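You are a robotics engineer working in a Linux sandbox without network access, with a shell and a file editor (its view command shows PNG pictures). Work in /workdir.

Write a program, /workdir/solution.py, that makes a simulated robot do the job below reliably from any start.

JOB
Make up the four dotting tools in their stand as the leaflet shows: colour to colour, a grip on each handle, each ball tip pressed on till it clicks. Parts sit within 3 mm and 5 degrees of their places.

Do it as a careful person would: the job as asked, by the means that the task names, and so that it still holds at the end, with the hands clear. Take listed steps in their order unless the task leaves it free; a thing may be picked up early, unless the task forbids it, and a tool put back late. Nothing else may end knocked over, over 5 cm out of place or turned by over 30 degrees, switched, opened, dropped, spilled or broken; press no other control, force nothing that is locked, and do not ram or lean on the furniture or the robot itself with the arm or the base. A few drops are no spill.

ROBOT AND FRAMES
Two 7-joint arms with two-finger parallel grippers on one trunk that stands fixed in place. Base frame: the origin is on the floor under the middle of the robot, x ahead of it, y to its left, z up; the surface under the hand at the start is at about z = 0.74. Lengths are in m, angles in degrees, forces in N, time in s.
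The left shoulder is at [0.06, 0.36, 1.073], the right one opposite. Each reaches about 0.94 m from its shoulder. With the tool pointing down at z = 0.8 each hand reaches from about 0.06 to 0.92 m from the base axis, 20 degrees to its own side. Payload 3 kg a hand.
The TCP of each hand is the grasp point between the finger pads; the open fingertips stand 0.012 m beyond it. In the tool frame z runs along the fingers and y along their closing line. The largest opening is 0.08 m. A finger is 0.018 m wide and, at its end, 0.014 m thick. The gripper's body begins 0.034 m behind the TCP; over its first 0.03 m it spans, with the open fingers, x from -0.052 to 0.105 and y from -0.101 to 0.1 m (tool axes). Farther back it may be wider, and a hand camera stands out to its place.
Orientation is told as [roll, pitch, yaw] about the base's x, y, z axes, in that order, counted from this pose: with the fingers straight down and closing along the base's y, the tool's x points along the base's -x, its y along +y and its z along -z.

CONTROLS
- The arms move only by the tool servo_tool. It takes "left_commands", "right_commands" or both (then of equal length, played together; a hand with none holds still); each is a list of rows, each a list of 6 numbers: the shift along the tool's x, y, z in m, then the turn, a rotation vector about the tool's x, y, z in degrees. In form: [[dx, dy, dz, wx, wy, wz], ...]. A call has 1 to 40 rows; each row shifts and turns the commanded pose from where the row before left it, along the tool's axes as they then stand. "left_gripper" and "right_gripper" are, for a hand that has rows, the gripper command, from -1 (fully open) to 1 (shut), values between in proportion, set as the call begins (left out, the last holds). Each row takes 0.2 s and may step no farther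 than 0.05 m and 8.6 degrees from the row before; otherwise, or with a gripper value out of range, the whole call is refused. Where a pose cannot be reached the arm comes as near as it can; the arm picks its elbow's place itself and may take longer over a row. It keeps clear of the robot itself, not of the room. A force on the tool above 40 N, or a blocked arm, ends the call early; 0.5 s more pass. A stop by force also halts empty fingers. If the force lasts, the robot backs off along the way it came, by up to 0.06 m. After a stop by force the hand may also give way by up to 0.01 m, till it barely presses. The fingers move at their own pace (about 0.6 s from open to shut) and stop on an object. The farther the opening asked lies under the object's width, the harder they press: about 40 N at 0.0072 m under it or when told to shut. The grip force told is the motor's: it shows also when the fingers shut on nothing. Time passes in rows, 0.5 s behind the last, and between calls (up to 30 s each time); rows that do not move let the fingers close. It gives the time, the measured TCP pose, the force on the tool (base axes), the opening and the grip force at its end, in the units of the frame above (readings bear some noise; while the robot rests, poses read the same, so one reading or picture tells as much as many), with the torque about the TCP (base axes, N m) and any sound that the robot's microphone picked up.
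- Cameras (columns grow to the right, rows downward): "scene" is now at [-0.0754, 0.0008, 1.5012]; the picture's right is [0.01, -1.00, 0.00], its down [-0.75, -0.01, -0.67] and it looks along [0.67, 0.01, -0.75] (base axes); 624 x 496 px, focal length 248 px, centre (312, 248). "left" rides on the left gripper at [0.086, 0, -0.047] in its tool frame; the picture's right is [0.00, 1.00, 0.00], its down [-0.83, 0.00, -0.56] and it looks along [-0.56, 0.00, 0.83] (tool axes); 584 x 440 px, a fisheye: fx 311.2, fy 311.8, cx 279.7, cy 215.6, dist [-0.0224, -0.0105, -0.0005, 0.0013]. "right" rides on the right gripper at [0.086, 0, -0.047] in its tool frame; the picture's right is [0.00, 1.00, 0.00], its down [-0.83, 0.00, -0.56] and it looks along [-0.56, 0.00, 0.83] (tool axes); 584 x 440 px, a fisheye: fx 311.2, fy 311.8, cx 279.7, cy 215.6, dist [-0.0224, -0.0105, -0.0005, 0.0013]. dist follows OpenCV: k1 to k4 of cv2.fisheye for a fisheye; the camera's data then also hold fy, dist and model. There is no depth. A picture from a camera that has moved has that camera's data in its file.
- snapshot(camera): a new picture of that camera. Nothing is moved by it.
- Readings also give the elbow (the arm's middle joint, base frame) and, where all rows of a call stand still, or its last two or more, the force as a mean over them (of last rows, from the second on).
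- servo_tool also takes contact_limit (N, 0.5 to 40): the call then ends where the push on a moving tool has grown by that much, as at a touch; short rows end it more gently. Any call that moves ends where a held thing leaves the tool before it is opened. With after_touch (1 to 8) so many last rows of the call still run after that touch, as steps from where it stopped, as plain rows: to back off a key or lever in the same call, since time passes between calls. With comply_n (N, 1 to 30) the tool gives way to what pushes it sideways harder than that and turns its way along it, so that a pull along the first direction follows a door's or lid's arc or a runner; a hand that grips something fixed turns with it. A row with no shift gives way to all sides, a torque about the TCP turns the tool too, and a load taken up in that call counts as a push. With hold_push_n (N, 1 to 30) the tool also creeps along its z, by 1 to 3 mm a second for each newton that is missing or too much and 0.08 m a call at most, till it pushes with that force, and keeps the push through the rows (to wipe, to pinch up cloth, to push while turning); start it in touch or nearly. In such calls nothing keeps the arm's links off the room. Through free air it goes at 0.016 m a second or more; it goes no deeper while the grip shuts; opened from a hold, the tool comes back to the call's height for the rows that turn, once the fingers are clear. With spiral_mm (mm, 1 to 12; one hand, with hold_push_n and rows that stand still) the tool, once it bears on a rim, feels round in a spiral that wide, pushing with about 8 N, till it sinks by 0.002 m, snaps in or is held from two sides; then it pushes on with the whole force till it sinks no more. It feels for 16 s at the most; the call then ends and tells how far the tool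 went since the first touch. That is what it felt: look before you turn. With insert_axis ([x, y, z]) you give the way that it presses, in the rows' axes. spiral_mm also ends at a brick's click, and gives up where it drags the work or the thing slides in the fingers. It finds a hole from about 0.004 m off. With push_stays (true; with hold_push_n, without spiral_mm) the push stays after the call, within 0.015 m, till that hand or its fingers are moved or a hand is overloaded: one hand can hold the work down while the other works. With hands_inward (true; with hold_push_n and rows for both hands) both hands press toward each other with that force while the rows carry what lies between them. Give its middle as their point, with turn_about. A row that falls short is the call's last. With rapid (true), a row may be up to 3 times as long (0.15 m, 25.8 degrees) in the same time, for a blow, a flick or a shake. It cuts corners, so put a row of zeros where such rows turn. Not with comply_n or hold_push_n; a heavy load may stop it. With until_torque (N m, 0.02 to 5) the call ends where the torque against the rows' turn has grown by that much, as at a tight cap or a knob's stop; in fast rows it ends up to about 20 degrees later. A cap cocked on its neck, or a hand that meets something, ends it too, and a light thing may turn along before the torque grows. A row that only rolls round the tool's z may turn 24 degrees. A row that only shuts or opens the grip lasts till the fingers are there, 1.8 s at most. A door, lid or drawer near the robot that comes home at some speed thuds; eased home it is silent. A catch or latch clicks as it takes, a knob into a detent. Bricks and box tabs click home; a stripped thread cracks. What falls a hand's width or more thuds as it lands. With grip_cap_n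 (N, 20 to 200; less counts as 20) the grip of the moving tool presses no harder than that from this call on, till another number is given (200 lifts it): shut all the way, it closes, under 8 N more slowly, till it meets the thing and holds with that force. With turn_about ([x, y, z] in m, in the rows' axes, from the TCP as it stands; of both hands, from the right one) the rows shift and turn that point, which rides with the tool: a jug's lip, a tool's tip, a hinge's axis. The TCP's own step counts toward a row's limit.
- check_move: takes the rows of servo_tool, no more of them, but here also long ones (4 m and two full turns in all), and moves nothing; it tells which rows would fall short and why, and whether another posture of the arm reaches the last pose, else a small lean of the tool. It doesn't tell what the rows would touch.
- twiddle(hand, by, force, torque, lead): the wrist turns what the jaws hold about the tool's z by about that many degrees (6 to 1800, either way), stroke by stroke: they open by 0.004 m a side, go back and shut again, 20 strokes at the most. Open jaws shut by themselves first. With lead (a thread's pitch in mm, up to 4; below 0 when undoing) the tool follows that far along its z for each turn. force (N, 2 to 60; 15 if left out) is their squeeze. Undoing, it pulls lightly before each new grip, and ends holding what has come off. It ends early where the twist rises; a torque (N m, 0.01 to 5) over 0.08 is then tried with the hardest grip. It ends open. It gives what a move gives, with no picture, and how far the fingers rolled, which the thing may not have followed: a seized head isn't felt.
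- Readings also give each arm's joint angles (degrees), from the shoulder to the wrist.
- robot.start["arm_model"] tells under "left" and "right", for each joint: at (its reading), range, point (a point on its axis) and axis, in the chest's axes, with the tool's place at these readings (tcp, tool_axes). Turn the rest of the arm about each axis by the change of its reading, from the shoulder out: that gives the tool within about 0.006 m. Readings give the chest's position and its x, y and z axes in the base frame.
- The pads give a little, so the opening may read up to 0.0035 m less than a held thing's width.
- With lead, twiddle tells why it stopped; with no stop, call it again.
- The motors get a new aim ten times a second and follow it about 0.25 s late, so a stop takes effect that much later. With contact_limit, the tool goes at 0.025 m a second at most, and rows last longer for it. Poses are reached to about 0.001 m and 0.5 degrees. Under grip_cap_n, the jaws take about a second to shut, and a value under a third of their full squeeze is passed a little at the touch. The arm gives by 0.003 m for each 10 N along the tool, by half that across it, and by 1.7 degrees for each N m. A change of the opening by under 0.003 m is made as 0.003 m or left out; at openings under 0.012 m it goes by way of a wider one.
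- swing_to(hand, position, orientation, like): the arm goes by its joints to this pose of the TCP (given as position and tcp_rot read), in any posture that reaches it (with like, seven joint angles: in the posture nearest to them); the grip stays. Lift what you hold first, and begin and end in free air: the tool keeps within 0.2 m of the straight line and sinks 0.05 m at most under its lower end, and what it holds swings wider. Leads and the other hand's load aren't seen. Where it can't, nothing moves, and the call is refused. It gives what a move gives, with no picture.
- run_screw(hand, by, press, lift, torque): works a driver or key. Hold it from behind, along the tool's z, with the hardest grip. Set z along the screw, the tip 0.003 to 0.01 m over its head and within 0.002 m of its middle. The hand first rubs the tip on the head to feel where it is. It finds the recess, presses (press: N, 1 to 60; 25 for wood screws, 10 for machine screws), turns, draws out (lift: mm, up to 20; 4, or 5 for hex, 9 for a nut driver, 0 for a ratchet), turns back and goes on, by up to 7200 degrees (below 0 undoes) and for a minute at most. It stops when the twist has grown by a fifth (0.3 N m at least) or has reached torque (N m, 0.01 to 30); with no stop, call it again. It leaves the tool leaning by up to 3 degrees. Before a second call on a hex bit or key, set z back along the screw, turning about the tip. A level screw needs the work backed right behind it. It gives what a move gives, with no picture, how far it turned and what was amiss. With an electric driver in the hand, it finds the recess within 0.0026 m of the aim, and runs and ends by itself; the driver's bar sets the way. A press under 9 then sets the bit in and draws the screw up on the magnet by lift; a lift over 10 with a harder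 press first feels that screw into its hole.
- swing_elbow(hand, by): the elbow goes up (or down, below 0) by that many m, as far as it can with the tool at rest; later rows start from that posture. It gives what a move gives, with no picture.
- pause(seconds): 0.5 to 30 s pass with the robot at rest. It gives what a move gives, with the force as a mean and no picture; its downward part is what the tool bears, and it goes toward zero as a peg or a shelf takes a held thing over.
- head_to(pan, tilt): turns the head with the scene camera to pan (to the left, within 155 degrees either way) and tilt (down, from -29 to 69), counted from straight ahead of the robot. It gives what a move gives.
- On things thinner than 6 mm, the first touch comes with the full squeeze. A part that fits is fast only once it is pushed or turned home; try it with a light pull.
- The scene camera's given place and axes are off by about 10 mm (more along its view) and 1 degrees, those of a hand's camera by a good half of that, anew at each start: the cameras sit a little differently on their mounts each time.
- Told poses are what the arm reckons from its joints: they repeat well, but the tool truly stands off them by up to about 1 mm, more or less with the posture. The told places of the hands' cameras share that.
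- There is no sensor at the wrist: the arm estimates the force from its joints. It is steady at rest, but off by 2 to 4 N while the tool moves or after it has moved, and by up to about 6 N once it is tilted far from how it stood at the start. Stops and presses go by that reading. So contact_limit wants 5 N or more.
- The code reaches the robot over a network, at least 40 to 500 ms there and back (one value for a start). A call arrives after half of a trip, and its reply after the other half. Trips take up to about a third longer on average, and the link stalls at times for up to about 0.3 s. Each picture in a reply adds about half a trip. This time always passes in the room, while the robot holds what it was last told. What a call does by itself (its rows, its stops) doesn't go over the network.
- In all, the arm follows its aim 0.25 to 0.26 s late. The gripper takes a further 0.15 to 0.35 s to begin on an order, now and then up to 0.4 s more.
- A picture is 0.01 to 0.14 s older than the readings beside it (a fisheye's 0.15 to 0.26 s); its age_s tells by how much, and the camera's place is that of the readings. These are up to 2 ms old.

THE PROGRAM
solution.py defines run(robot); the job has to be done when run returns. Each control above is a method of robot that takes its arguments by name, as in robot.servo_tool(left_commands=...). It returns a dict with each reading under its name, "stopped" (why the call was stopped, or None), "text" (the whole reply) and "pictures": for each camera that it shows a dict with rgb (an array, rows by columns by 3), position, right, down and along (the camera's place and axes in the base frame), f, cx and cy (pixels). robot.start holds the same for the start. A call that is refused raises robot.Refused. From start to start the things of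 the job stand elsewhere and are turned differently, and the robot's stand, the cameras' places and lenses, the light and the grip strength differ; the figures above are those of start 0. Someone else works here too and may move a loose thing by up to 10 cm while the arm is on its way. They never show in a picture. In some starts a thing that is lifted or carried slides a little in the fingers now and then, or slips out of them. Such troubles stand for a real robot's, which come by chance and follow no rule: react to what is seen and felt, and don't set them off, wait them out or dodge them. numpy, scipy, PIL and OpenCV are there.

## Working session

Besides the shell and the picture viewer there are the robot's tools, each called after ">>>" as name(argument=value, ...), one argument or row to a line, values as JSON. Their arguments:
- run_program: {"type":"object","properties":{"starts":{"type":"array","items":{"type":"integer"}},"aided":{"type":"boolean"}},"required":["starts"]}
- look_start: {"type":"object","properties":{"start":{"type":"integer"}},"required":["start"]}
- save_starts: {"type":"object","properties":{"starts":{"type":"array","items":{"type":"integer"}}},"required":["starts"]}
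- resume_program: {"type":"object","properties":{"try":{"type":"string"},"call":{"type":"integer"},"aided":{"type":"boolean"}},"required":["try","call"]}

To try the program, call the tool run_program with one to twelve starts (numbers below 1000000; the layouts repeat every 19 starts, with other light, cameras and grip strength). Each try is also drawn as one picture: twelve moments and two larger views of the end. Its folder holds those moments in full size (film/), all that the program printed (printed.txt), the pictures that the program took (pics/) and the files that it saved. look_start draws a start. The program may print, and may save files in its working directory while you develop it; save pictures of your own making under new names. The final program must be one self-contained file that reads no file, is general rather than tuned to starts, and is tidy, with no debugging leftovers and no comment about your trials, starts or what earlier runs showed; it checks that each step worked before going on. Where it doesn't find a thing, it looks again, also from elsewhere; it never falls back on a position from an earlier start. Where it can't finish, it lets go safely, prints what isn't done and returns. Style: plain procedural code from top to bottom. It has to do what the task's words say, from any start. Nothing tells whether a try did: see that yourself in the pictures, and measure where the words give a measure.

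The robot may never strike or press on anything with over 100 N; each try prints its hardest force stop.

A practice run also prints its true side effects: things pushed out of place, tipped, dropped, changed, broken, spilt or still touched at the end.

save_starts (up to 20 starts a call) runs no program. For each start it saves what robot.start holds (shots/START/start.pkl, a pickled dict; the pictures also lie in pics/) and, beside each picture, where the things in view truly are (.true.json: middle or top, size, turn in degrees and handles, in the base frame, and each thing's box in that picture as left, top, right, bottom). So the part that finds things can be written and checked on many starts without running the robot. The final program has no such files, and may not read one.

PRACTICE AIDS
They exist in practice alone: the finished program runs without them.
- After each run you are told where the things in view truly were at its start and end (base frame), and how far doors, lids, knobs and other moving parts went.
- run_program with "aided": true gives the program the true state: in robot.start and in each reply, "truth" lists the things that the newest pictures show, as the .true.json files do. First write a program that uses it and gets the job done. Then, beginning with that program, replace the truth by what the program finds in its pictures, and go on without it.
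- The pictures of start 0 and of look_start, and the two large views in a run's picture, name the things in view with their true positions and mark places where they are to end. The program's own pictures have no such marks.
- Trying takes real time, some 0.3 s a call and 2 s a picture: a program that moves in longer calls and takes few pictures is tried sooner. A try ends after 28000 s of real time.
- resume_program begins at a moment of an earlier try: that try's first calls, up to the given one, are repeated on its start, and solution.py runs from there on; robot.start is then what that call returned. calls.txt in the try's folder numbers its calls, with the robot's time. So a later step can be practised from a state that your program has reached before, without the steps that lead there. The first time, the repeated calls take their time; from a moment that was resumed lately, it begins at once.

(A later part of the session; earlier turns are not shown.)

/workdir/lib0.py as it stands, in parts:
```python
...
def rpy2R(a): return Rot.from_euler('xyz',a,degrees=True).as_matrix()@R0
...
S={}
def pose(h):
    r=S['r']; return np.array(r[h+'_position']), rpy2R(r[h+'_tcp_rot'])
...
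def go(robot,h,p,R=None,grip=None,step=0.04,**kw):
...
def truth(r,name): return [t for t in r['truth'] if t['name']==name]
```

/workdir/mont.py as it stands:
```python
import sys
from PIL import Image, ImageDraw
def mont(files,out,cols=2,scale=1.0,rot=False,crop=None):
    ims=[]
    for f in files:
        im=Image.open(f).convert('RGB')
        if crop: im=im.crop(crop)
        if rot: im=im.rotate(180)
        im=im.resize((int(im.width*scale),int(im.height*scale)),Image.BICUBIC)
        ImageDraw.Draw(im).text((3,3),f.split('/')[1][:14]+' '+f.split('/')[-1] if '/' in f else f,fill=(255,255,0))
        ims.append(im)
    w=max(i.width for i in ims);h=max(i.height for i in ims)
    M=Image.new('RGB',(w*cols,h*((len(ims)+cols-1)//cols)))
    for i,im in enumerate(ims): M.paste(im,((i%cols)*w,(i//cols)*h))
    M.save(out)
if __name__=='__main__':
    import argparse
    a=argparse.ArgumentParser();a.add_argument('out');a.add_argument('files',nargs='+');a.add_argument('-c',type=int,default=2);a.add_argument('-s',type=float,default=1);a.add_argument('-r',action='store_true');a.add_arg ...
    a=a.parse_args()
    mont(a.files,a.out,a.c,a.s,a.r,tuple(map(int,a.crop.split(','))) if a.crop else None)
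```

View /workdir/pics/a.png

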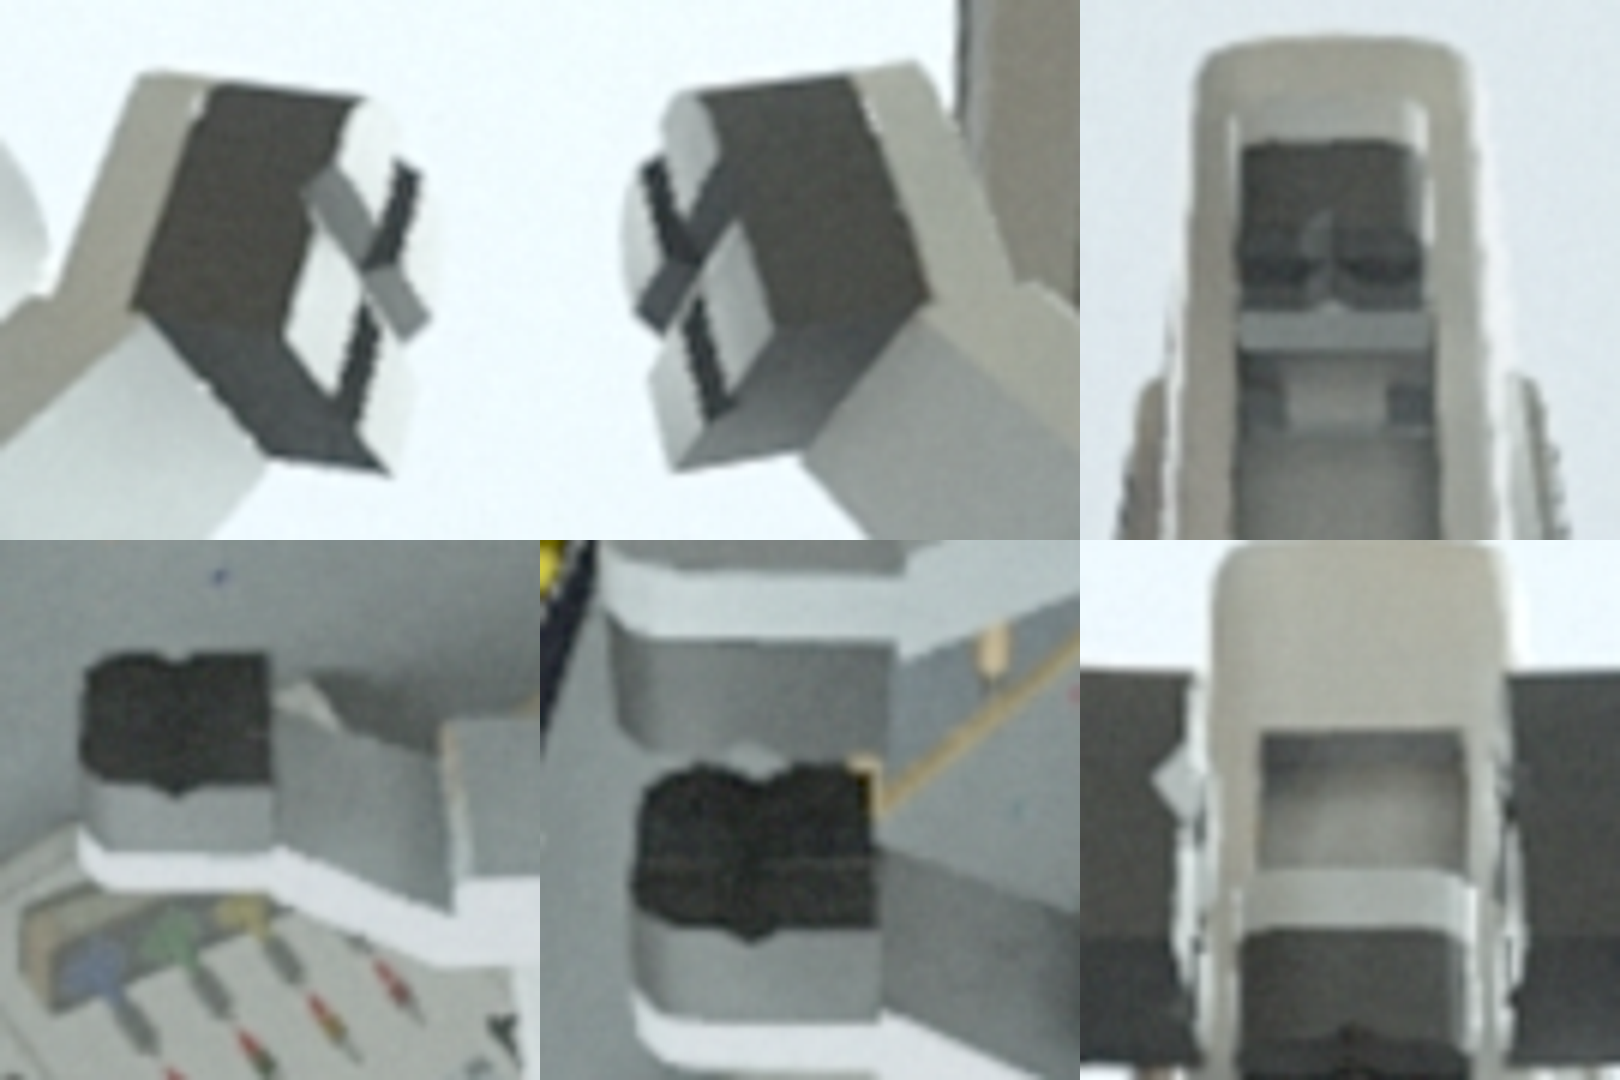

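```bash
cd /workdir; cat > geo.py <<'E'
import numpy as np, cv2, json
from PIL import Image
def load(path):
    d=json.load(open(path+'.json'))
    d={k:(np.array(v) if isinstance(v,list) else v) for k,v in d.items()}
    d['rgb']=np.array(Image.open(path+'.png').convert('RGB'))
    return d
def camR(c):
    R=np.column_stack([c['right'],c['down'],c['along']])
    u,_,v=np.linalg.svd(R); return u@v
def project(c,P):
    q=(np.asarray(P,float)-c['position'])@camR(c)
    r=np.hypot(q[...,0],q[...,1])+1e-12
    if 'dist' not in c: return np.stack([c['cx']+c['f']*q[...,0]/q[...,2],c['cy']+c['f']*q[...,1]/q[...,2]],-1)
    t=np.arctan2(r,q[...,2]);k=c['dist'];t2=t*t
    td=t*(1+t2*(k[0]+t2*(k[1]+t2*(k[2]+t2*k[3]))))
    return np.stack([c['cx']+c['f']*td*q[...,0]/r,c['cy']+c['fy']*td*q[...,1]/r],-1)
def rectify(c,o,ex,ey,w,h,res):
    a=(np.arange(int(w/res))-int(w/res)/2+.5)*res;b=(np.arange(int(h/res))-int(h/res)/2+.5)*res
    P=np.array(o)+a[None,:,None]*np.array(ex)+b[:,None,None]*np.array(ey)
    uv=project(c,P).astype(np.float32)
    return cv2.remap(c['rgb'],uv[...,0],uv[...,1],cv2.INTER_CUBIC)
E
python3 -c "
from geo import *
y=np.radians(-28);ex=np.array([np.cos(y),np.sin(y),0]);ey=np.array([np.sin(y),-np.cos(y),0])
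P='runs/003_start0/pics/'
ims=[rectify(load(P+n),[0.604,0.046,0.778],ex,ey,0.28,0.1,0.0002) for n in ['000_left','011_left','013_left']]
Image.fromarray(np.vstack(ims)).save('pics/a.png')
"
```

```text
(no output)
```

View /workdir/pics/a.png

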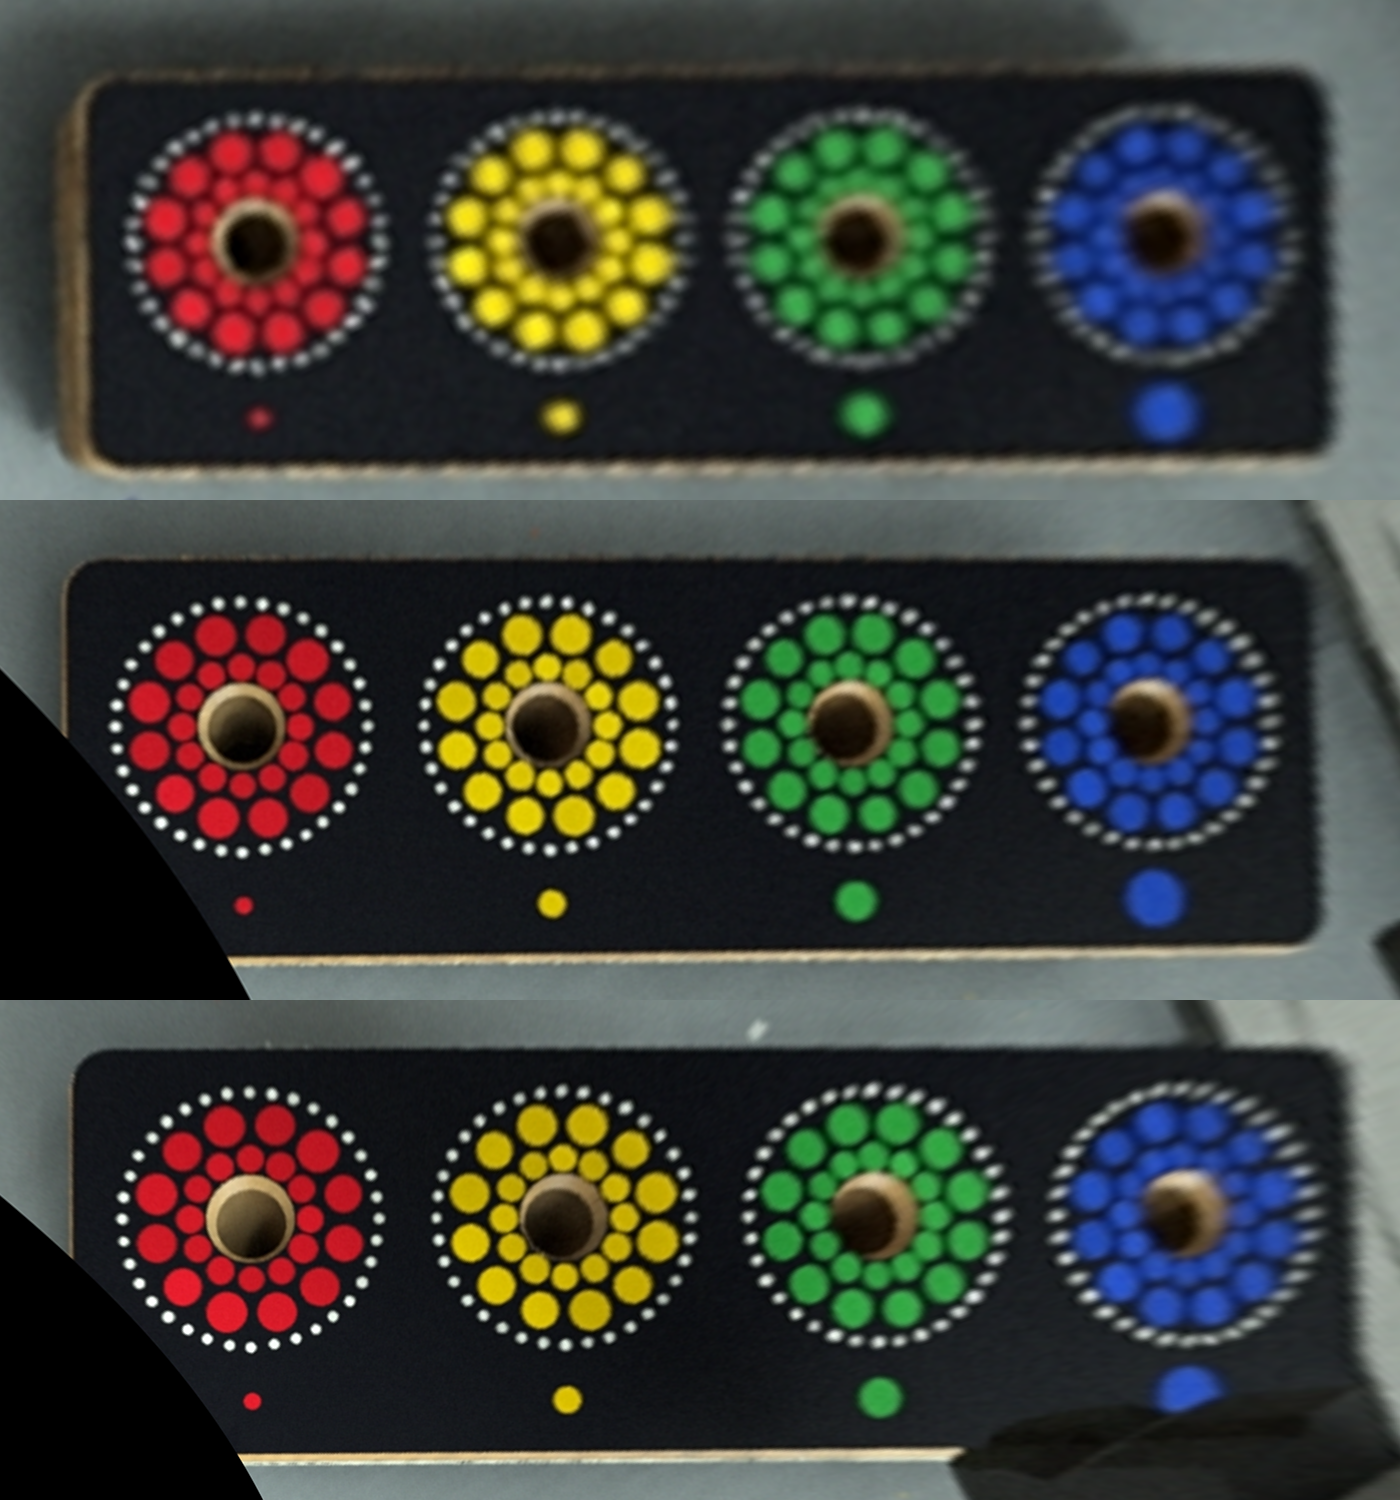

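```bash
cd /workdir; cat >> lib0.py <<'E'
def g_of(w): return 1-2*w/0.08
def brief(r,h):
    extra=[l for l in r['text'].split('\n') if not l.startswith(('t:','left','right','chest','head'))]
    print('   ',r['t'],h,r[h+'_position'],r[h+'_tcp_rot'],'F',r[h+'_contact_force'],'w',r[h+'_grip_width'],r[h+'_gripper_force'],extra)
def grip(robot,h,w,**kw):
    r=robot.servo_tool(**{h+'_commands':[[0]*6]*3,h+'_gripper':g_of(w)},**kw);S['r']=r;brief(r,h);return r
def snap(robot,h,*names):
    r=robot.snapshot(camera=h)
    for n in names: print('    truth',truth(r,n))
    return r
E
cat > body.py <<'E'
def run(robot):
    S['r']=robot.start
    T=robot.start
    st=truth(T,'tool stand')[0];y=np.radians(st['yaw']);ex=np.array([np.cos(y),np.sin(y),0]);ey=np.array([-np.sin(y),np.cos(y),0])
    hole=np.array(st['centre'])+ex*-0.09+ey*0.004;hole[2]=0.778
    h=truth(T,'red tool handle')[0];a=np.radians(h['yaw']-90);d=np.array([np.cos(a),np.sin(a),0])
    g=np.array(h['centre'])-d*0.018
    R=rpy2R([0,0,h['yaw']-90])
    go(robot,'left',g+[0,0,0.05],R,grip=g_of(0.035));snap(robot,'left')
    go(robot,'left',g+[0,0,0.001],R);snap(robot,'left')
    grip(robot,'left',0);snap(robot,'left','red tool handle')
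    go(robot,'left',g+[0,0,0.08],R);snap(robot,'left','red tool handle')
    RL=rpy2R([0,-45,-90]);pl=np.array([0.5,0,0.90])
    go(robot,'right',[0.5,-0.2,1.0],rpy2R([0,0,0]))
    go(robot,'left',pl,RL);snap(robot,'left','red tool handle')
    up=-RL[:,0];z=-up
    x=np.array([-1.,0,0]); RR=np.column_stack([x,np.cross(z,x),z])
    go(robot,'right',pl+up*0.10,RR,grip=g_of(0.03));snap(robot,'right');snap(robot,'left')
    go(robot,'right',pl+up*0.048,RR);snap(robot,'right');snap(robot,'left')
    r=grip(robot,'right',0);brief(r,'left');snap(robot,'right','red tool handle');snap(robot,'left')
    r=grip(robot,'left',0.04);brief(r,'right');snap(robot,'right','red tool handle')
    go(robot,'left',pl-RL[:,2]*0.06,RL)
    go(robot,'left',[0.5,0.35,0.95],rpy2R([0,0,0]))
    R=rpy2R([0,0,20])
    go(robot,'right',hole+[0,0,0.08+0.02],R);snap(robot,'right','red tool handle');snap(robot,'left')
    go(robot,'right',hole+[0,0,0.08+0.004],R);snap(robot,'right','red tool handle')
    r=go(robot,'right',hole+[0,0,0.08-0.04],R,step=0.004,contact_limit=8);brief(r,'right');snap(robot,'right','red tool handle')
    grip(robot,'right',0.03)
    go(robot,'right',hole+[0,0,0.1],R);snap(robot,'right','red tool handle')
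    gr=truth(T,'grey finger grip')[0];g=np.array(gr['centre']);g[2]=0.765
    RG=rpy2R([0,0,-15])
    go(robot,'right',g+[0,0,0.11],RG,grip=g_of(0.035))
    go(robot,'right',g+[0,0,0.04],RG);snap(robot,'right')
    go(robot,'right',g,RG);snap(robot,'right')
    grip(robot,'right',0);snap(robot,'right')
    go(robot,'right',g+[0,0,0.12],RG);snap(robot,'right','grey finger grip')
    go(robot,'right',hole+[0,0,0.107],R);snap(robot,'right','grey finger grip')
    go(robot,'right',hole+[0,0,0.095],R);snap(robot,'right')
    r=go(robot,'right',hole+[0,0,0.045],R,step=0.004,contact_limit=10);brief(r,'right');snap(robot,'right','grey finger grip')
    grip(robot,'right',0.035)
    go(robot,'right',hole+[0,0,0.1],R);snap(robot,'right','red tool handle','grey finger grip')
    tp=truth(T,'red ball tip')[0];g=np.array(tp['centre']);g[2]=0.760
    go(robot,'right',g+[0,0,0.12],RG,grip=g_of(0.035))
    go(robot,'right',g+[0,0,0.05],RG);snap(robot,'right')
    go(robot,'right',g,RG);snap(robot,'right')
    grip(robot,'right',0);snap(robot,'right')
    go(robot,'right',g+[0,0,0.13],RG);snap(robot,'right','red ball tip')
    go(robot,'right',hole+[0,0,0.107],R);snap(robot,'right','red ball tip')
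    go(robot,'right',hole+[0,0,0.09],R);snap(robot,'right')
    r=go(robot,'right',hole+[0,0,0.07],R,step=0.002,contact_limit=8);brief(r,'right');snap(robot,'right','red ball tip')
    for i in range(10):
        r=robot.servo_tool(right_commands=[[0,0,0.001,0,0,0]]);S['r']=r;brief(r,'right')
        if r['right_contact_force'][2]>30: break
    snap(robot,'right','red ball tip')
    grip(robot,'right',0.035)
    go(robot,'right',hole+[0,0,0.13],R);snap(robot,'right','red tool handle','grey finger grip','red ball tip')
    go(robot,'right',hole+[0.03,0,0.13],R);snap(robot,'right')
    go(robot,'right',[0.5,-0.3,0.95],R)
    # push the stand
    c=np.array(st['centre'])+ex*0.03+ey*0.07;R=rpy2R([0,0,st['yaw']])
    go(robot,'left',c+[0,0,0.16],R,grip=1)
    go(robot,'left',c+[0,0,0.01],R)
    for i in range(8):
        r=go(robot,'left',c+[0,0,0.01]-ey*0.012*(i+1),R,step=0.004);brief(r,'left');snap(robot,'left','tool stand')
    go(robot,'left',pose('left')[0]+[0,0,0.16]+ey*0.02,R)
E
cat lib0.py body.py > solution.py
```

```text
(no output)
```

>>> run_program(
  starts=[0],
  aided=true,
)

```text
start 0: the program ran to its end; ended at 92 s after 103 calls; force stops 2, the hardest at 40 N; side effects: none; picture: runs/005_start0/film.png
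truly, at the start (base frame, m): tool stand middle [0.604, 0.046, 0.759], turned -28.0 degrees; red tool handle middle [0.648, 0.373, 0.758], turned 96.0 degrees; grey finger grip middle [0.56, -0.218, 0.76], turned -105.0 degrees; yellow tool handle middle [0.663, 0.224, 0.758], turned 96.0 degrees; grey finger grip middle [0.547, -0.267, 0.76], turned -105.0 degrees; green tool handle middle [0.658, 0.273, 0.758], turned 96.0 degrees; grey finger grip middle [0.534, -0.315, 0.76], turned -105.0 degrees; blue tool handle middle [0.653, 0.323, 0.758], turned 96.0 degrees; grey finger grip middle [0.52, -0.363, 0.76], turned -105.0 degrees; red ball tip middle [0.601, -0.333, 0.763], turned 75.0 degrees; yellow ball tip middle [0.614, -0.285, 0.764], turned 75.0 degrees; green ball tip middle [0.627, -0.237, 0.766], turned 75.0 degrees; blue ball tip middle [0.588, -0.382, 0.768], turned 75.0 degrees; tip tray middle [0.574, -0.3, 0.745], turned -105.0 degrees; handle tray middle [0.66, 0.298, 0.749], turned -84.0 degrees; leaflet middle [0.891, -0.004, 0.873], turned -96.0 degrees
truly, at the end (base frame, m): tool stand middle [0.554, -0.016, 0.759], turned -43.0 degrees; red tool handle middle [0.493, 0.05, 0.8], turned -9.0 degrees; grey finger grip middle [0.492, 0.05, 0.827], turned -89.0 degrees; yellow tool handle middle [0.663, 0.224, 0.758], turned 96.0 degrees; grey finger grip middle [0.547, -0.267, 0.76], turned -105.0 degrees; green tool handle middle [0.658, 0.274, 0.758], turned 96.0 degrees; grey finger grip middle [0.534, -0.315, 0.76], turned -105.0 degrees; blue tool handle middle [0.653, 0.323, 0.758], turned 96.0 degrees; grey finger grip middle [0.52, -0.363, 0.76], turned -105.0 degrees; red ball tip middle [0.493, 0.05, 0.86], turned 92.0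 degrees; yellow ball tip middle [0.614, -0.285, 0.764], turned 75.0 degrees; green ball tip middle [0.627, -0.237, 0.766], turned 75.0 degrees; blue ball tip middle [0.588, -0.382, 0.768], turned 75.0 degrees; tip tray middle [0.574, -0.3, 0.745], turned -105.0 degrees; leaflet middle [0.891, -0.004, 0.873], turned -96.0 degrees; handle tray middle [0.66, 0.298, 0.749], turned -84.0 degrees
op_z': [0.74, 0.778]}]
go left [0.6408 0.0513 0.769 ] err [2.5 2.2 3.7] [-0.09  0.05  0.1 ] None [-119.4, -52.9, 143.2, 97.5, 43.0, 44.6, -25.1] []
    84.1 left [0.6433, 0.0535, 0.7727] [-0.1, 0.0, -27.9] F [11.7, 15.2, 14.9] w 0.0 30.5 ['stops so far: 1, the hardest at 40 N']
    truth [{'name': 'tool stand', 'centre': [0.59, 0.024, 0.759], 'size': [0.25, 0.08, 0.038], 'yaw': -34.0, 'tilt': 0, 'foot_top_z': [0.74, 0.778]}]
go left [0.6352 0.0407 0.769 ] err [ 6.5 10.7  3.6] [-0.26  0.14 -0.  ] stopped in row 4 (left hand): the force on the tool passed its limit at 40 N (the readings are from after the stop); the commanded pose is now the measured one [-119.1, -52.9, 143.2, 97.6, 43.3, 44.7, -25.3] []
    85.4 left [0.6417, 0.0514, 0.7726] [-0.3, 0.0, -28.0] F [0.9, -1.6, 0.2] w 0.0 0.1 ['stops so far: 2, the hardest at 40 N', 'stopped in row 4 (left hand): the force on the tool passed its limit at 40 N (the readings are from after the stop); the commanded pose is now the measured one']
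    truth [{'name': 'tool stand', 'centre': [0.586, 0.019, 0.759], 'size': [0.25, 0.08, 0.038], 'yaw': -35.0, 'tilt': 0, 'foot_top_z': [0.74, 0.778]}]
go left [0.6295 0.0301 0.769 ] err [4.2 3.4 3.6] [-0.09 -0.18  0.3 ] None [-117.1, -53.2, 142.9, 97.4, 43.4, 44.6, -23.1] []
    87.5 left [0.6337, 0.0335, 0.7726] [0.0, -0.2, -27.7] F [6.8, 7.7, 6.8] w 0.0 0.0 ['stops so far: 2, the hardest at 40 N']
    truth [{'name': 'tool stand', 'centre': [0.578, 0.007, 0.759], 'size': [0.25, 0.08, 0.038], 'yaw': -39.0, 'tilt': 0, 'foot_top_z': [0.74, 0.778]}]
go left [0.6239 0.0196 0.769 ] err [2.8 2.2 3.6] [ 0.18 -0.09  0.1 ] None [-115.8, -53.3, 142.7, 97.2, 43.2, 44.8, -21.9] []
    89.1 left [0.6267, 0.0218, 0.7726] [0.2, 0.0, -27.9] F [11.0, 12.8, 12.9] w 0.0 0.0 ['stops so far: 2, the hardest at 40 N']
    truth [{'name': 'tool stand', 'centre': [0.57, -0.002, 0.759], 'size': [0.25, 0.08, 0.038], 'yaw': -42.0, 'tilt': 0, 'foot_top_z': [0.74, 0.778]}]
go left [0.6183 0.009  0.769 ] err [1.3 0.3 3.7] [-0.09 -0.18  0.1 ] None [-114.7, -53.4, 142.7, 97.2, 43.5, 44.8, -20.9] []
    90.5 left [0.6196, 0.0093, 0.7727] [0.0, -0.2, -27.9] F [8.7, 16.4, 20.1] w 0.0 0.0 ['stops so far: 2, the hardest at 40 N']
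    truth [{'name': 'tool stand', 'centre': [0.562, -0.011, 0.759], 'size': [0.25, 0.08, 0.038], 'yaw': -46.0, 'tilt': 0, 'foot_top_z': [0.74, 0.778]}]
go left [0.629  0.027  0.9327] err [ -8.3  -7.8 -11.4] [ 0.32  0.17 -0.1 ] None [-108.7, -38.4, 133.2, 100.2, 32.7, 56.3, -16.4] []
```

```bash
cd /workdir; cut -c1-330 runs/005_start0/printed.txt | sed -e "s/'size': \[[^]]*\], //g" | head -120;  P=runs/005_start0/pics; ls $P/*.png | wc -l;  python3 mont.py pics/a.png $(ls $P/*.png | sed -n 4,19p) -c 4 -s 0.85 -r;  python3 mont.py pics/b.png $(ls $P/*.png | sed -n 20,39p) -c 4 -s 0.85 -r
```

```text
go left [0.6301 0.3711 0.808 ] err [ 0.6 -0.4 -0.3] [ 0.11 -0.09 -0.2 ] None [2.8, 28.7, -3.6, 122.3, 3.4, 28.9, 2.5] []
go left [0.6301 0.3711 0.759 ] err [-1.  -0.7  2.1] [ 0.16  0.42 -0.1 ] stopped in row 2 (left hand): the force on the tool passed its limit at 40 N (the readings are from after the stop); the commanded pose is now the measured one [2.4, 35.1, -3.1, 120.6, 3.8, 24.8, 2.2] []
    5.6 left [0.6291, 0.3705, 0.7611] [0.2, 0.3, 5.9] F [-0.3, -0.6, -0.6] w 0.0117 40.2 ['stops so far: 1, the hardest at 40 N']
    truth [{'name': 'red tool handle', 'centre': [0.648, 0.372, 0.759], 'yaw': 96.0, 'tilt': 90, 'foot_top_z': [0.751, 0.766]}]
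go left [0.6301 0.3711 0.838 ] err [0.  0.6 0.2] [ 0.17  0.32 -0.1 ] None [3.0, 24.8, -4.0, 122.8, 2.8, 32.7, 2.8] []
    truth [{'name': 'red tool handle', 'centre': [0.648, 0.373, 0.836], 'yaw': 96.0, 'tilt': 90, 'foot_top_z': [0.828, 0.843]}]
go right [ 0.5 -0.2  1. ] err [-0.1 -0.2  0.2] [-0.1  0.   0. ] None [9.6, -8.3, 10.3, 139.3, 1.8, 48.9, 18.7] []
go left [0.5 0.  0.9] err [0.1 0.2 1.7] [-0.2  -0.28  0.08] None [-32.5, 37.4, 69.1, 135.9, 39.5, 8.5, -103.5] []
    truth [{'name': 'red tool handle', 'centre': [0.5, -0.015, 0.914], 'yaw': -7.0, 'tilt': 45, 'foot_top_z': [0.872, 0.955]}]
go right [ 0.5    -0.0707  0.9707] err [ 0.1 -0.4 -0.8] [-0.2  0.1  0. ] None [17.8, 1.7, 7.8, 137.9, 69.9, 42.4, -29.8] []
go right [ 0.5    -0.0339  0.9339] err [-0.1  0.1  0.9] [ 0.3  0.1 -0. ] None [20.1, 8.7, 10.4, 134.6, 76.2, 37.7, -33.9] []
    15.8 right [0.4998, -0.0342, 0.9345] [45.0, -0.4, 0.0] F [-1.0, -1.4, -1.3] w 0.0083 39.7 ['stops so far: 1, the hardest at 40 N']
    15.8 left [0.5, 0.001, 0.9017] [0.3, -45.0, -90.0] F [1.6, -0.8, -0.2] w 0.0117 39.9 ['stops so far: 1, the hardest at 40 N']
    truth [{'name': 'red tool handle', 'centre': [0.5, -0.014, 0.914], 'yaw': -7.0, 'tilt': 44, 'foot_top_z': [0.872, 0.955]}]
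    17.5 left [0.4996, 0.0003, 0.9013] [0.3, -45.5, -90.0] F [1.4, -3.7, -1.7] w 0.0395 0.0 ['stops so far: 1, the hardest at 40 N']
    17.5 right [0.4998, -0.0337, 0.9347] [45.3, -0.4, 0.0] F [-1.1, -0.9, -0.9] w 0.0083 40.1 ['stops so far: 1, the hardest at 40 N']
    truth [{'name': 'red tool handle', 'centre': [0.5, -0.013, 0.914], 'yaw': -7.0, 'tilt': 45, 'foot_top_z': [0.873, 0.955]}]
go left [0.5    0.0424 0.9424] err [ 0.3 -1.2  0.3] [ 0.1  -0.07 -0.03] None [-47.0, 28.9, 78.8, 139.4, 42.0, 17.5, -103.8] []
go left [0.5  0.35 0.95] err [1.1 1.1 0.2] [-0.1 -0.1 -0.2] None [-133.3, 10.3, 133.7, 146.8, -11.3, 40.8, 9.2] []
go right [0.5264 0.0918 0.878 ] err [0.2 0.1 0.1] [-0.32 -0.01 -0.1 ] None [48.5, 31.2, -4.7, 104.2, 3.2, 44.9, 22.2] []
    truth [{'name': 'red tool handle', 'centre': [0.526, 0.092, 0.849], 'yaw': 10.0, 'tilt': 1, 'foot_top_z': [0.799, 0.9]}]
go right [0.5264 0.0918 0.862 ] err [-0.  -0.3 -0.2] [ 0.28  0.1  -0.1 ] None [47.9, 32.7, -4.2, 104.7, 3.8, 42.6, 21.6] []
    truth [{'name': 'red tool handle', 'centre': [0.526, 0.091, 0.833], 'yaw': 10.0, 'tilt': 0, 'foot_top_z': [0.782, 0.883]}]
go right [0.5264 0.0918 0.818 ] err [ 0.2  0.5 11.3] [ 0.44 -0.05 -0.1 ] stopped in row 10 (right hand): the force on the tool changed by as much as was asked; the commanded pose now lies on the row's line, as far along as the tool got [47.6, 36.1, -3.8, 104.4, 4.0, 39.2, 21.5] []
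    27.4 right [0.5266, 0.0923, 0.8293] [0.4, -0.2, 19.9] F [-0.6, -0.5, 0.2] w 0.0083 39.8 ['stops so far: 1, the hardest at 40 N', "stopped in row 10 (right hand): the force on the tool changed by as much as was asked; the commanded pose now lies on the row's line, as far along as the tool got"]
    truth [{'name': 'red tool handle', 'centre': [0.526, 0.092, 0.801], 'yaw': 9.0, 'tilt': 1, 'foot_top_z': [0.75, 0.851]}]
    28.8 right [0.5261, 0.0915, 0.8293] [-0.1, 0.0, 19.9] F [-1.4, -0.4, -2.7] w 0.0304 0.1 ['stops so far: 1, the hardest at 40 N']
go right [0.5264 0.0918 0.878 ] err [0.5 0.3 0.2] [0.15 0.16 0.4 ] None [47.7, 31.1, -4.0, 104.4, 3.2, 44.5, 21.7] []
    truth [{'name': 'red tool handle', 'centre': [0.526, 0.093, 0.8], 'yaw': 9.0, 'tilt': 0, 'foot_top_z': [0.75, 0.851]}]
go right [ 0.56  -0.218  0.875] err [-1.4 -0.8  0.5] [ 0.17 -0.15  0.1 ] None [32.3, 14.0, -16.1, 134.0, 7.3, 32.6, 25.5] []
go right [ 0.56  -0.218  0.805] err [ 0.3 -0.1 -0.4] [ 0.03  0.1  -0.4 ] None [31.8, 24.4, -14.3, 132.3, 14.2, 24.7, 21.1] []
go right [ 0.56  -0.218  0.765] err [ 0.   0.4 -0.1] [0.03 0.1  0.1 ] None [29.5, 30.3, -11.4, 130.7, 16.7, 20.4, 18.7] []
    35.5 right [0.56, -0.2179, 0.7647] [0.0, 0.1, -14.9] F [0.0, -1.5, 0.0] w 0.0166 39.5 ['stops so far: 1, the hardest at 40 N']
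go right [ 0.56  -0.218  0.885] err [0.  0.8 0.7] [-0.05  0.22  0.2 ] None [34.4, 13.1, -18.1, 133.3, 7.0, 34.7, 25.8] []
    truth [{'name': 'grey finger grip', 'centre': [0.56, -0.218, 0.881], 'yaw': -105.0, 'tilt': 0, 'foot_top_z': [0.866, 0.895]}, {'name': 'grey finger grip', 'centre': [0.547, -0.267, 0.76], 'yaw': -105.0, 'tilt': 0, 'foot_top_z': [0.745, 0.774]}, {'name': 'grey fing
go right [0.5264 0.0918 0.885 ] err [ 0.5  0.  -2. ] [-0.05 -0.44 -0.1 ] None [48.3, 30.5, -4.5, 104.7, 2.8, 44.6, 22.5] []
    truth [{'name': 'grey finger grip', 'centre': [0.527, 0.091, 0.878], 'yaw': -70.0, 'tilt': 1, 'foot_top_z': [0.863, 0.893]}, {'name': 'grey finger grip', 'centre': [0.547, -0.267, 0.76], 'yaw': -105.0, 'tilt': 0, 'foot_top_z': [0.745, 0.774]}, {'name': 'grey finge
go right [0.5264 0.0918 0.873 ] err [ 0.4  0.2 -0.3] [-0.35  0.09 -0.2 ] None [48.1, 31.8, -4.4, 104.1, 3.0, 44.5, 22.5] []
go right [0.5264 0.0918 0.823 ] err [0.5 0.9 8.7] [0.02 0.22 0.3 ] stopped in row 13 (right hand): the force on the tool changed by as much as was asked; the commanded pose now lies on the row's line, as far along as the tool got [47.4, 36.1, -3.5, 103.9, 3.4, 40.2, 21.6] []
    43.3 right [0.5269, 0.0927, 0.8317] [0.1, 0.2, 20.3] F [-1.5, -1.2, 0.4] w 0.0166 40.3 ['stops so far: 1, the hardest at 40 N', "stopped in row 13 (right hand): the force on the tool changed by as much as was asked; the commanded pose now lies on the row's line, as far along as the tool got"]
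    truth [{'name': 'grey finger grip', 'centre': [0.527, 0.093, 0.827], 'yaw': -70.0, 'tilt': 0, 'foot_top_z': [0.812, 0.841]}, {'name': 'grey finger grip', 'centre': [0.547, -0.267, 0.76], 'yaw': -105.0, 'tilt': 0, 'foot_top_z': [0.745, 0.774]}, {'name': 'grey finge
    44.8 right [0.5261, 0.0918, 0.8313] [0.1, 0.2, 20.3] F [-1.0, 0.0, -0.7] w 0.0346 0.1 ['stops so far: 1, the hardest at 40 N']
go right [0.5264 0.0918 0.878 ] err [ 0.4 -0.1 -0.7] [ 0.19  0.07 -0.2 ] None [47.5, 31.1, -3.8, 104.6, 2.9, 44.3, 22.4] []
    truth [{'name': 'red tool handle', 'centre': [0.527, 0.093, 0.8], 'yaw': 9.0, 'tilt': 0, 'foot_top_z': [0.75, 0.851]}]
    truth [{'name': 'grey finger grip', 'centre': [0.527, 0.093, 0.827], 'yaw': -70.0, 'tilt': 0, 'foot_top_z': [0.812, 0.841]}, {'name': 'grey finger grip', 'centre': [0.547, -0.267, 0.76], 'yaw': -105.0, 'tilt': 0, 'foot_top_z': [0.745, 0.774]}, {'name': 'grey finge
go right [ 0.601 -0.333  0.88 ] err [1.  0.  2.3] [-0.05 -0.19  0.2 ] None [24.0, 16.8, -20.8, 128.9, 10.0, 35.6, 10.6] []
go right [ 0.601 -0.333  0.81 ] err [0.5 0.3 0. ] [-0.15 -0.17  0.3 ] None [20.8, 26.4, -16.5, 128.0, 15.7, 27.3, 6.6] []
go right [ 0.601 -0.333  0.76 ] err [ 0.2 -0.1 -0.4] [-0.15 -0.17 -0.2 ] None [18.1, 33.6, -13.0, 126.0, 19.0, 22.1, 4.6] []
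    52.4 right [0.6012, -0.3334, 0.7596] [-0.1, -0.2, -15.2] F [-1.2, -3.5, -1.9] w 0.013 40.2 ['stops so far: 1, the hardest at 40 N']
go right [ 0.601 -0.333  0.89 ] err [ 0.5 -0.8  0.9] [ 0.15  0.17 -0.2 ] None [23.1, 15.7, -20.1, 128.6, 9.1, 37.1, 11.5] []
    truth [{'name': 'red ball tip', 'centre': [0.601, -0.334, 0.895], 'yaw': 75.0, 'tilt': 0, 'foot_top_z': [0.876, 0.913]}]
go right [0.5264 0.0918 0.885 ] err [-1.2 -0.8 -0.4] [0.32 0.01 0.2 ] None [46.8, 30.1, -3.0, 105.1, 2.5, 44.7, 22.3] []
    truth [{'name': 'red ball tip', 'centre': [0.525, 0.091, 0.889], 'yaw': 110.0, 'tilt': 0, 'foot_top_z': [0.87, 0.907]}]
go right [0.5264 0.0918 0.868 ] err [-0.1  1.   1.3] [-0.19 -0.07  0.2 ] None [47.0, 32.1, -3.1, 104.3, 2.1, 43.8, 22.7] []
go right [0.5264 0.0918 0.848 ] err [ 0.8  0.9 14.8] [-0.03 -0.22 -0.3 ] stopped in row 7 (right hand): the force on the tool changed by as much as was asked; the commanded pose now lies on the row's line, as far along as the tool got [46.9, 32.7, -3.0, 104.3, 2.2, 42.9, 23.0] []
    61.0 right [0.5272, 0.0927, 0.8628] [-0.1, -0.2, 19.7] F [-2.1, -1.1, 3.0] w 0.0127 39.6 ['stops so far: 1, the hardest at 40 N', "stopped in row 7 (right hand): the force on the tool changed by as much as was asked; the commanded pose now lies on the row's line, as far along as the tool got"]
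    truth [{'name': 'red ball tip', 'centre': [0.527, 0.093, 0.867], 'yaw': 110.0, 'tilt': 0, 'foot_top_z': [0.849, 0.886]}]
    61.8 right [0.5266, 0.0931, 0.8625] [-0.1, -0.2, 19.7] F [-1.6, -1.2, 3.4] w 0.0127 39.8 ['stops so far: 1, the hardest at 40 N']
    62.6 right [0.527, 0.0926, 0.8623] [-0.1, -0.2, 19.7] F [-1.8, -0.7, 4.3] w 0.0127 40.0 ['stops so far: 1, the hardest at 40 N']
    63.3 right [0.5271, 0.0928, 0.8621] [0.0, -0.3, 19.7] F [-1.0, -1.4, 6.3] w 0.013 40.2 ['stops so far: 1, the hardest at 40 N']
    64.1 right [0.5275, 0.0933, 0.8618] [0.0, -0.3, 19.7] F [-0.3, -1.4, 7.7] w 0.0127 39.3 ['stops so far: 1, the hardest at 40 N']
    64.8 right [0.5272, 0.0929, 0.8615] [0.0, -0.3, 19.7] F [-0.2, -1.6, 7.0] w 0.0127 40.2 ['stops so far: 1, the hardest at 40 N']
    65.7 right [0.527, 0.0929, 0.8605] [0.0, -0.3, 19.7] F [-0.2, -2.5, 6.5] w 0.013 39.7 ['stops so far: 1, the hardest at 40 N']
    66.4 right [0.5274, 0.0934, 0.8601] [0.0, -0.4, 19.7] F [0.0, -2.4, 7.8] w 0.013 40.3 ['stops so far: 1, the hardest at 40 N']
    67.1 right [0.5272, 0.0932, 0.8595] [0.0, -0.4, 19.7] F [-0.6, -2.6, 9.5] w 0.013 40.0 ['stops so far: 1, the hardest at 40 N']
    67.9 right [0.5272, 0.0933, 0.8594] [0.0, -0.4, 19.7] F [-0.5, -2.6, 10.1] w 0.013 39.6 ['stops so far: 1, the hardest at 40 N']
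    68.6 right [0.5271, 0.093, 0.8557] [0.0, -0.3, 19.7] F [-1.2, -1.8, 5.6] w 0.013 39.9 ['heard: snap', 'stops so far: 1, the hardest at 40 N']
    truth [{'name': 'red ball tip', 'centre': [0.527, 0.093, 0.86], 'yaw': 110.0, 'tilt': 0, 'foot_top_z': [0.842, 0.879]}]
    70.7 right [0.527, 0.0929, 0.8559] [-0.1, -0.1, 19.7] F [-0.5, -1.1, -0.6] w 0.0351 0.0 ['stops so far: 1, the hardest at 40 N']
go right [0.5264 0.0918 0.908 ] err [ 0.5 -0.7 -4.2] [-0.14  0.38  0.2 ] None [46.4, 28.7, -2.7, 104.0, 2.0, 47.8, 22.5] []
    truth [{'name': 'red tool handle', 'centre': [0.527, 0.093, 0.8], 'yaw': 9.0, 'tilt': 0, 'foot_top_z': [0.75, 0.851]}]
    truth [{'name': 'grey finger grip', 'centre': [0.527, 0.093, 0.827], 'yaw': -71.0, 'tilt': 0, 'foot_top_z': [0.812, 0.841]}, {'name': 'grey finger grip', 'centre': [0.547, -0.267, 0.76], 'yaw': -105.0, 'tilt': 0, 'foot_top_z': [0.745, 0.774]}, {'name': 'grey finge
    truth [{'name': 'red ball tip', 'centre': [0.527, 0.093, 0.86], 'yaw': 110.0, 'tilt': 0, 'foot_top_z': [0.842, 0.879]}]
go right [0.5564 0.0918 0.908 ] err [-0.4  0.4  0.9] [-0.19 -0.07  0.2 ] None [45.0, 31.6, -3.0, 98.3, 1.9, 50.2, 21.1] []
go right [ 0.5  -0.3   0.95] err [-2.4 -0.1 -2.8] [ 0.44 -0.05 -0.2 ] None [23.2, -7.2, -15.8, 147.2, -2.3, 39.6, -10.4] []
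go left [0.6634 0.0937 0.919 ] err [-0.4 -0.   0.1] [ 0.36  0.26 -0.  ] None [-122.4, -35.8, 140.9, 99.8, 26.7, 54.5, -20.2] []
go left [0.6634 0.0937 0.769 ] err [ 0.2 -0.5 -0.2] [-0.41 -0.12 -0.  ] None [-123.9, -53.2, 143.9, 97.2, 43.1, 44.0, -29.2] []
go left [0.6577 0.0831 0.769 ] err [-0.4 -0.1 -0.4] [ 0.13 -0.18  0.  ] None [-122.4, -53.2, 143.6, 97.6, 42.8, 43.9, -27.9] []
    79.8 left [0.6573, 0.083, 0.7686] [0.2, -0.1, -28.0] F [0.3, -0.8, 0.6] w 0.0 30.6 ['stops so far: 1, the hardest at 40 N']
    truth [{'name': 'tool stand', 'centre': [0.604, 0.046, 0.759], 'yaw': -28.0, 'tilt': 0, 'foot_top_z': [0.74, 0.778]}]
go left [0.6521 0.0725 0.769 ] err [3.3 5.4 2.6] [ 0.08 -0.27  0.1 ] None [-121.6, -53.0, 143.3, 97.7, 42.8, 44.1, -27.3] []
    81.1 left [0.6554, 0.0779, 0.7716] [0.2, -0.2, -27.9] F [5.3, 8.1, 4.8] w 0.0 31.3 ['stops so far: 1, the hardest at 40 N']
    truth [{'name': 'tool stand', 'centre': [0.603, 0.044, 0.759], 'yaw': -29.0, 'tilt': 0, 'foot_top_z': [0.74, 0.778]}]
go left [0.6465 0.0619 0.769 ] err [2.3 1.4 3.6] [ 0.05  0.09 -0.  ] None [-120.4, -53.0, 143.3, 97.3, 42.8, 44.8, -26.0] []
    82.7 left [0.6488, 0.0633, 0.7726] [0.0, 0.1, -28.0] F [8.2, 12.9, 10.5] w 0.0 31.2 ['stops so far: 1, the hardest at 40 N']
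    truth [{'name': 'tool stand', 'centre': [0.596, 0.033, 0.759], 'yaw': -32.0, 'tilt': 0, 'foot_top_z': [0.74, 0.778]}]
go left [0.6408 0.0513 0.769 ] err [2.5 2.2 3.7] [-0.09  0.05  0.1 ] None [-119.4, -52.9, 143.2, 97.5, 43.0, 44.6, -25.1] []
    84.1 left [0.6433, 0.0535, 0.7727] [-0.1, 0.0, -27.9] F [11.7, 15.2, 14.9] w 0.0 30.5 ['stops so far: 1, the hardest at 40 N']
    truth [{'name': 'tool stand', 'centre': [0.59, 0.024, 0.759], 'yaw': -34.0, 'tilt': 0, 'foot_top_z': [0.74, 0.778]}]
go left [0.6352 0.0407 0.769 ] err [ 6.5 10.7  3.6] [-0.26  0.14 -0.  ] stopped in row 4 (left hand): the force on the tool passed its limit at 40 N (the readings are from after the stop); the commanded pose is now the measured one [-119.1, -52.9, 143.2, 97.6, 43.3, 44.7, -25.3] []
    85.4 left [0.6417, 0.0514, 0.7726] [-0.3, 0.0, -28.0] F [0.9, -1.6, 0.2] w 0.0 0.1 ['stops so far: 2, the hardest at 40 N', 'stopped in row 4 (left hand): the force on the tool passed its limit at 40 N (the readings are from after the stop); the commanded pose is now the measured one']
    truth [{'name': 'tool stand', 'centre': [0.586, 0.019, 0.759], 'yaw': -35.0, 'tilt': 0, 'foot_top_z': [0.74, 0.778]}]
go left [0.6295 0.0301 0.769 ] err [4.2 3.4 3.6] [-0.09 -0.18  0.3 ] None [-117.1, -53.2, 142.9, 97.4, 43.4, 44.6, -23.1] []
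    87.5 left [0.6337, 0.0335, 0.7726] [0.0, -0.2, -27.7] F [6.8, 7.7, 6.8] w 0.0 0.0 ['stops so far: 2, the hardest at 40 N']
    truth [{'name': 'tool stand', 'centre': [0.578, 0.007, 0.759], 'yaw': -39.0, 'tilt': 0, 'foot_top_z': [0.74, 0.778]}]
go left [0.6239 0.0196 0.769 ] err [2.8 2.2 3.6] [ 0.18 -0.09  0.1 ] None [-115.8, -53.3, 142.7, 97.2, 43.2, 44.8, -21.9] []
    89.1 left [0.6267, 0.0218, 0.7726] [0.2, 0.0, -27.9] F [11.0, 12.8, 12.9] w 0.0 0.0 ['stops so far: 2, the hardest at 40 N']
    truth [{'name': 'tool stand', 'centre': [0.57, -0.002, 0.759], 'yaw': -42.0, 'tilt': 0, 'foot_top_z': [0.74, 0.778]}]
go left [0.6183 0.009  0.769 ] err [1.3 0.3 3.7] [-0.09 -0.18  0.1 ] None [-114.7, -53.4, 142.7, 97.2, 43.5, 44.8, -20.9] []
    90.5 left [0.6196, 0.0093, 0.7727] [0.0, -0.2, -27.9] F [8.7, 16.4, 20.1] w 0.0 0.0 ['stops so far: 2, the hardest at 40 N']
    truth [{'name': 'tool stand', 'centre': [0.562, -0.011, 0.759], 'yaw': -46.0, 'tilt': 0, 'foot_top_z': [0.74, 0.778]}]
go left [0.629  0.027  0.9327] err [ -8.3  -7.8 -11.4] [ 0.32  0.17 -0.1 ] None [-108.7, -38.4, 133.2, 100.2, 32.7, 56.3, -16.4] []
46
```

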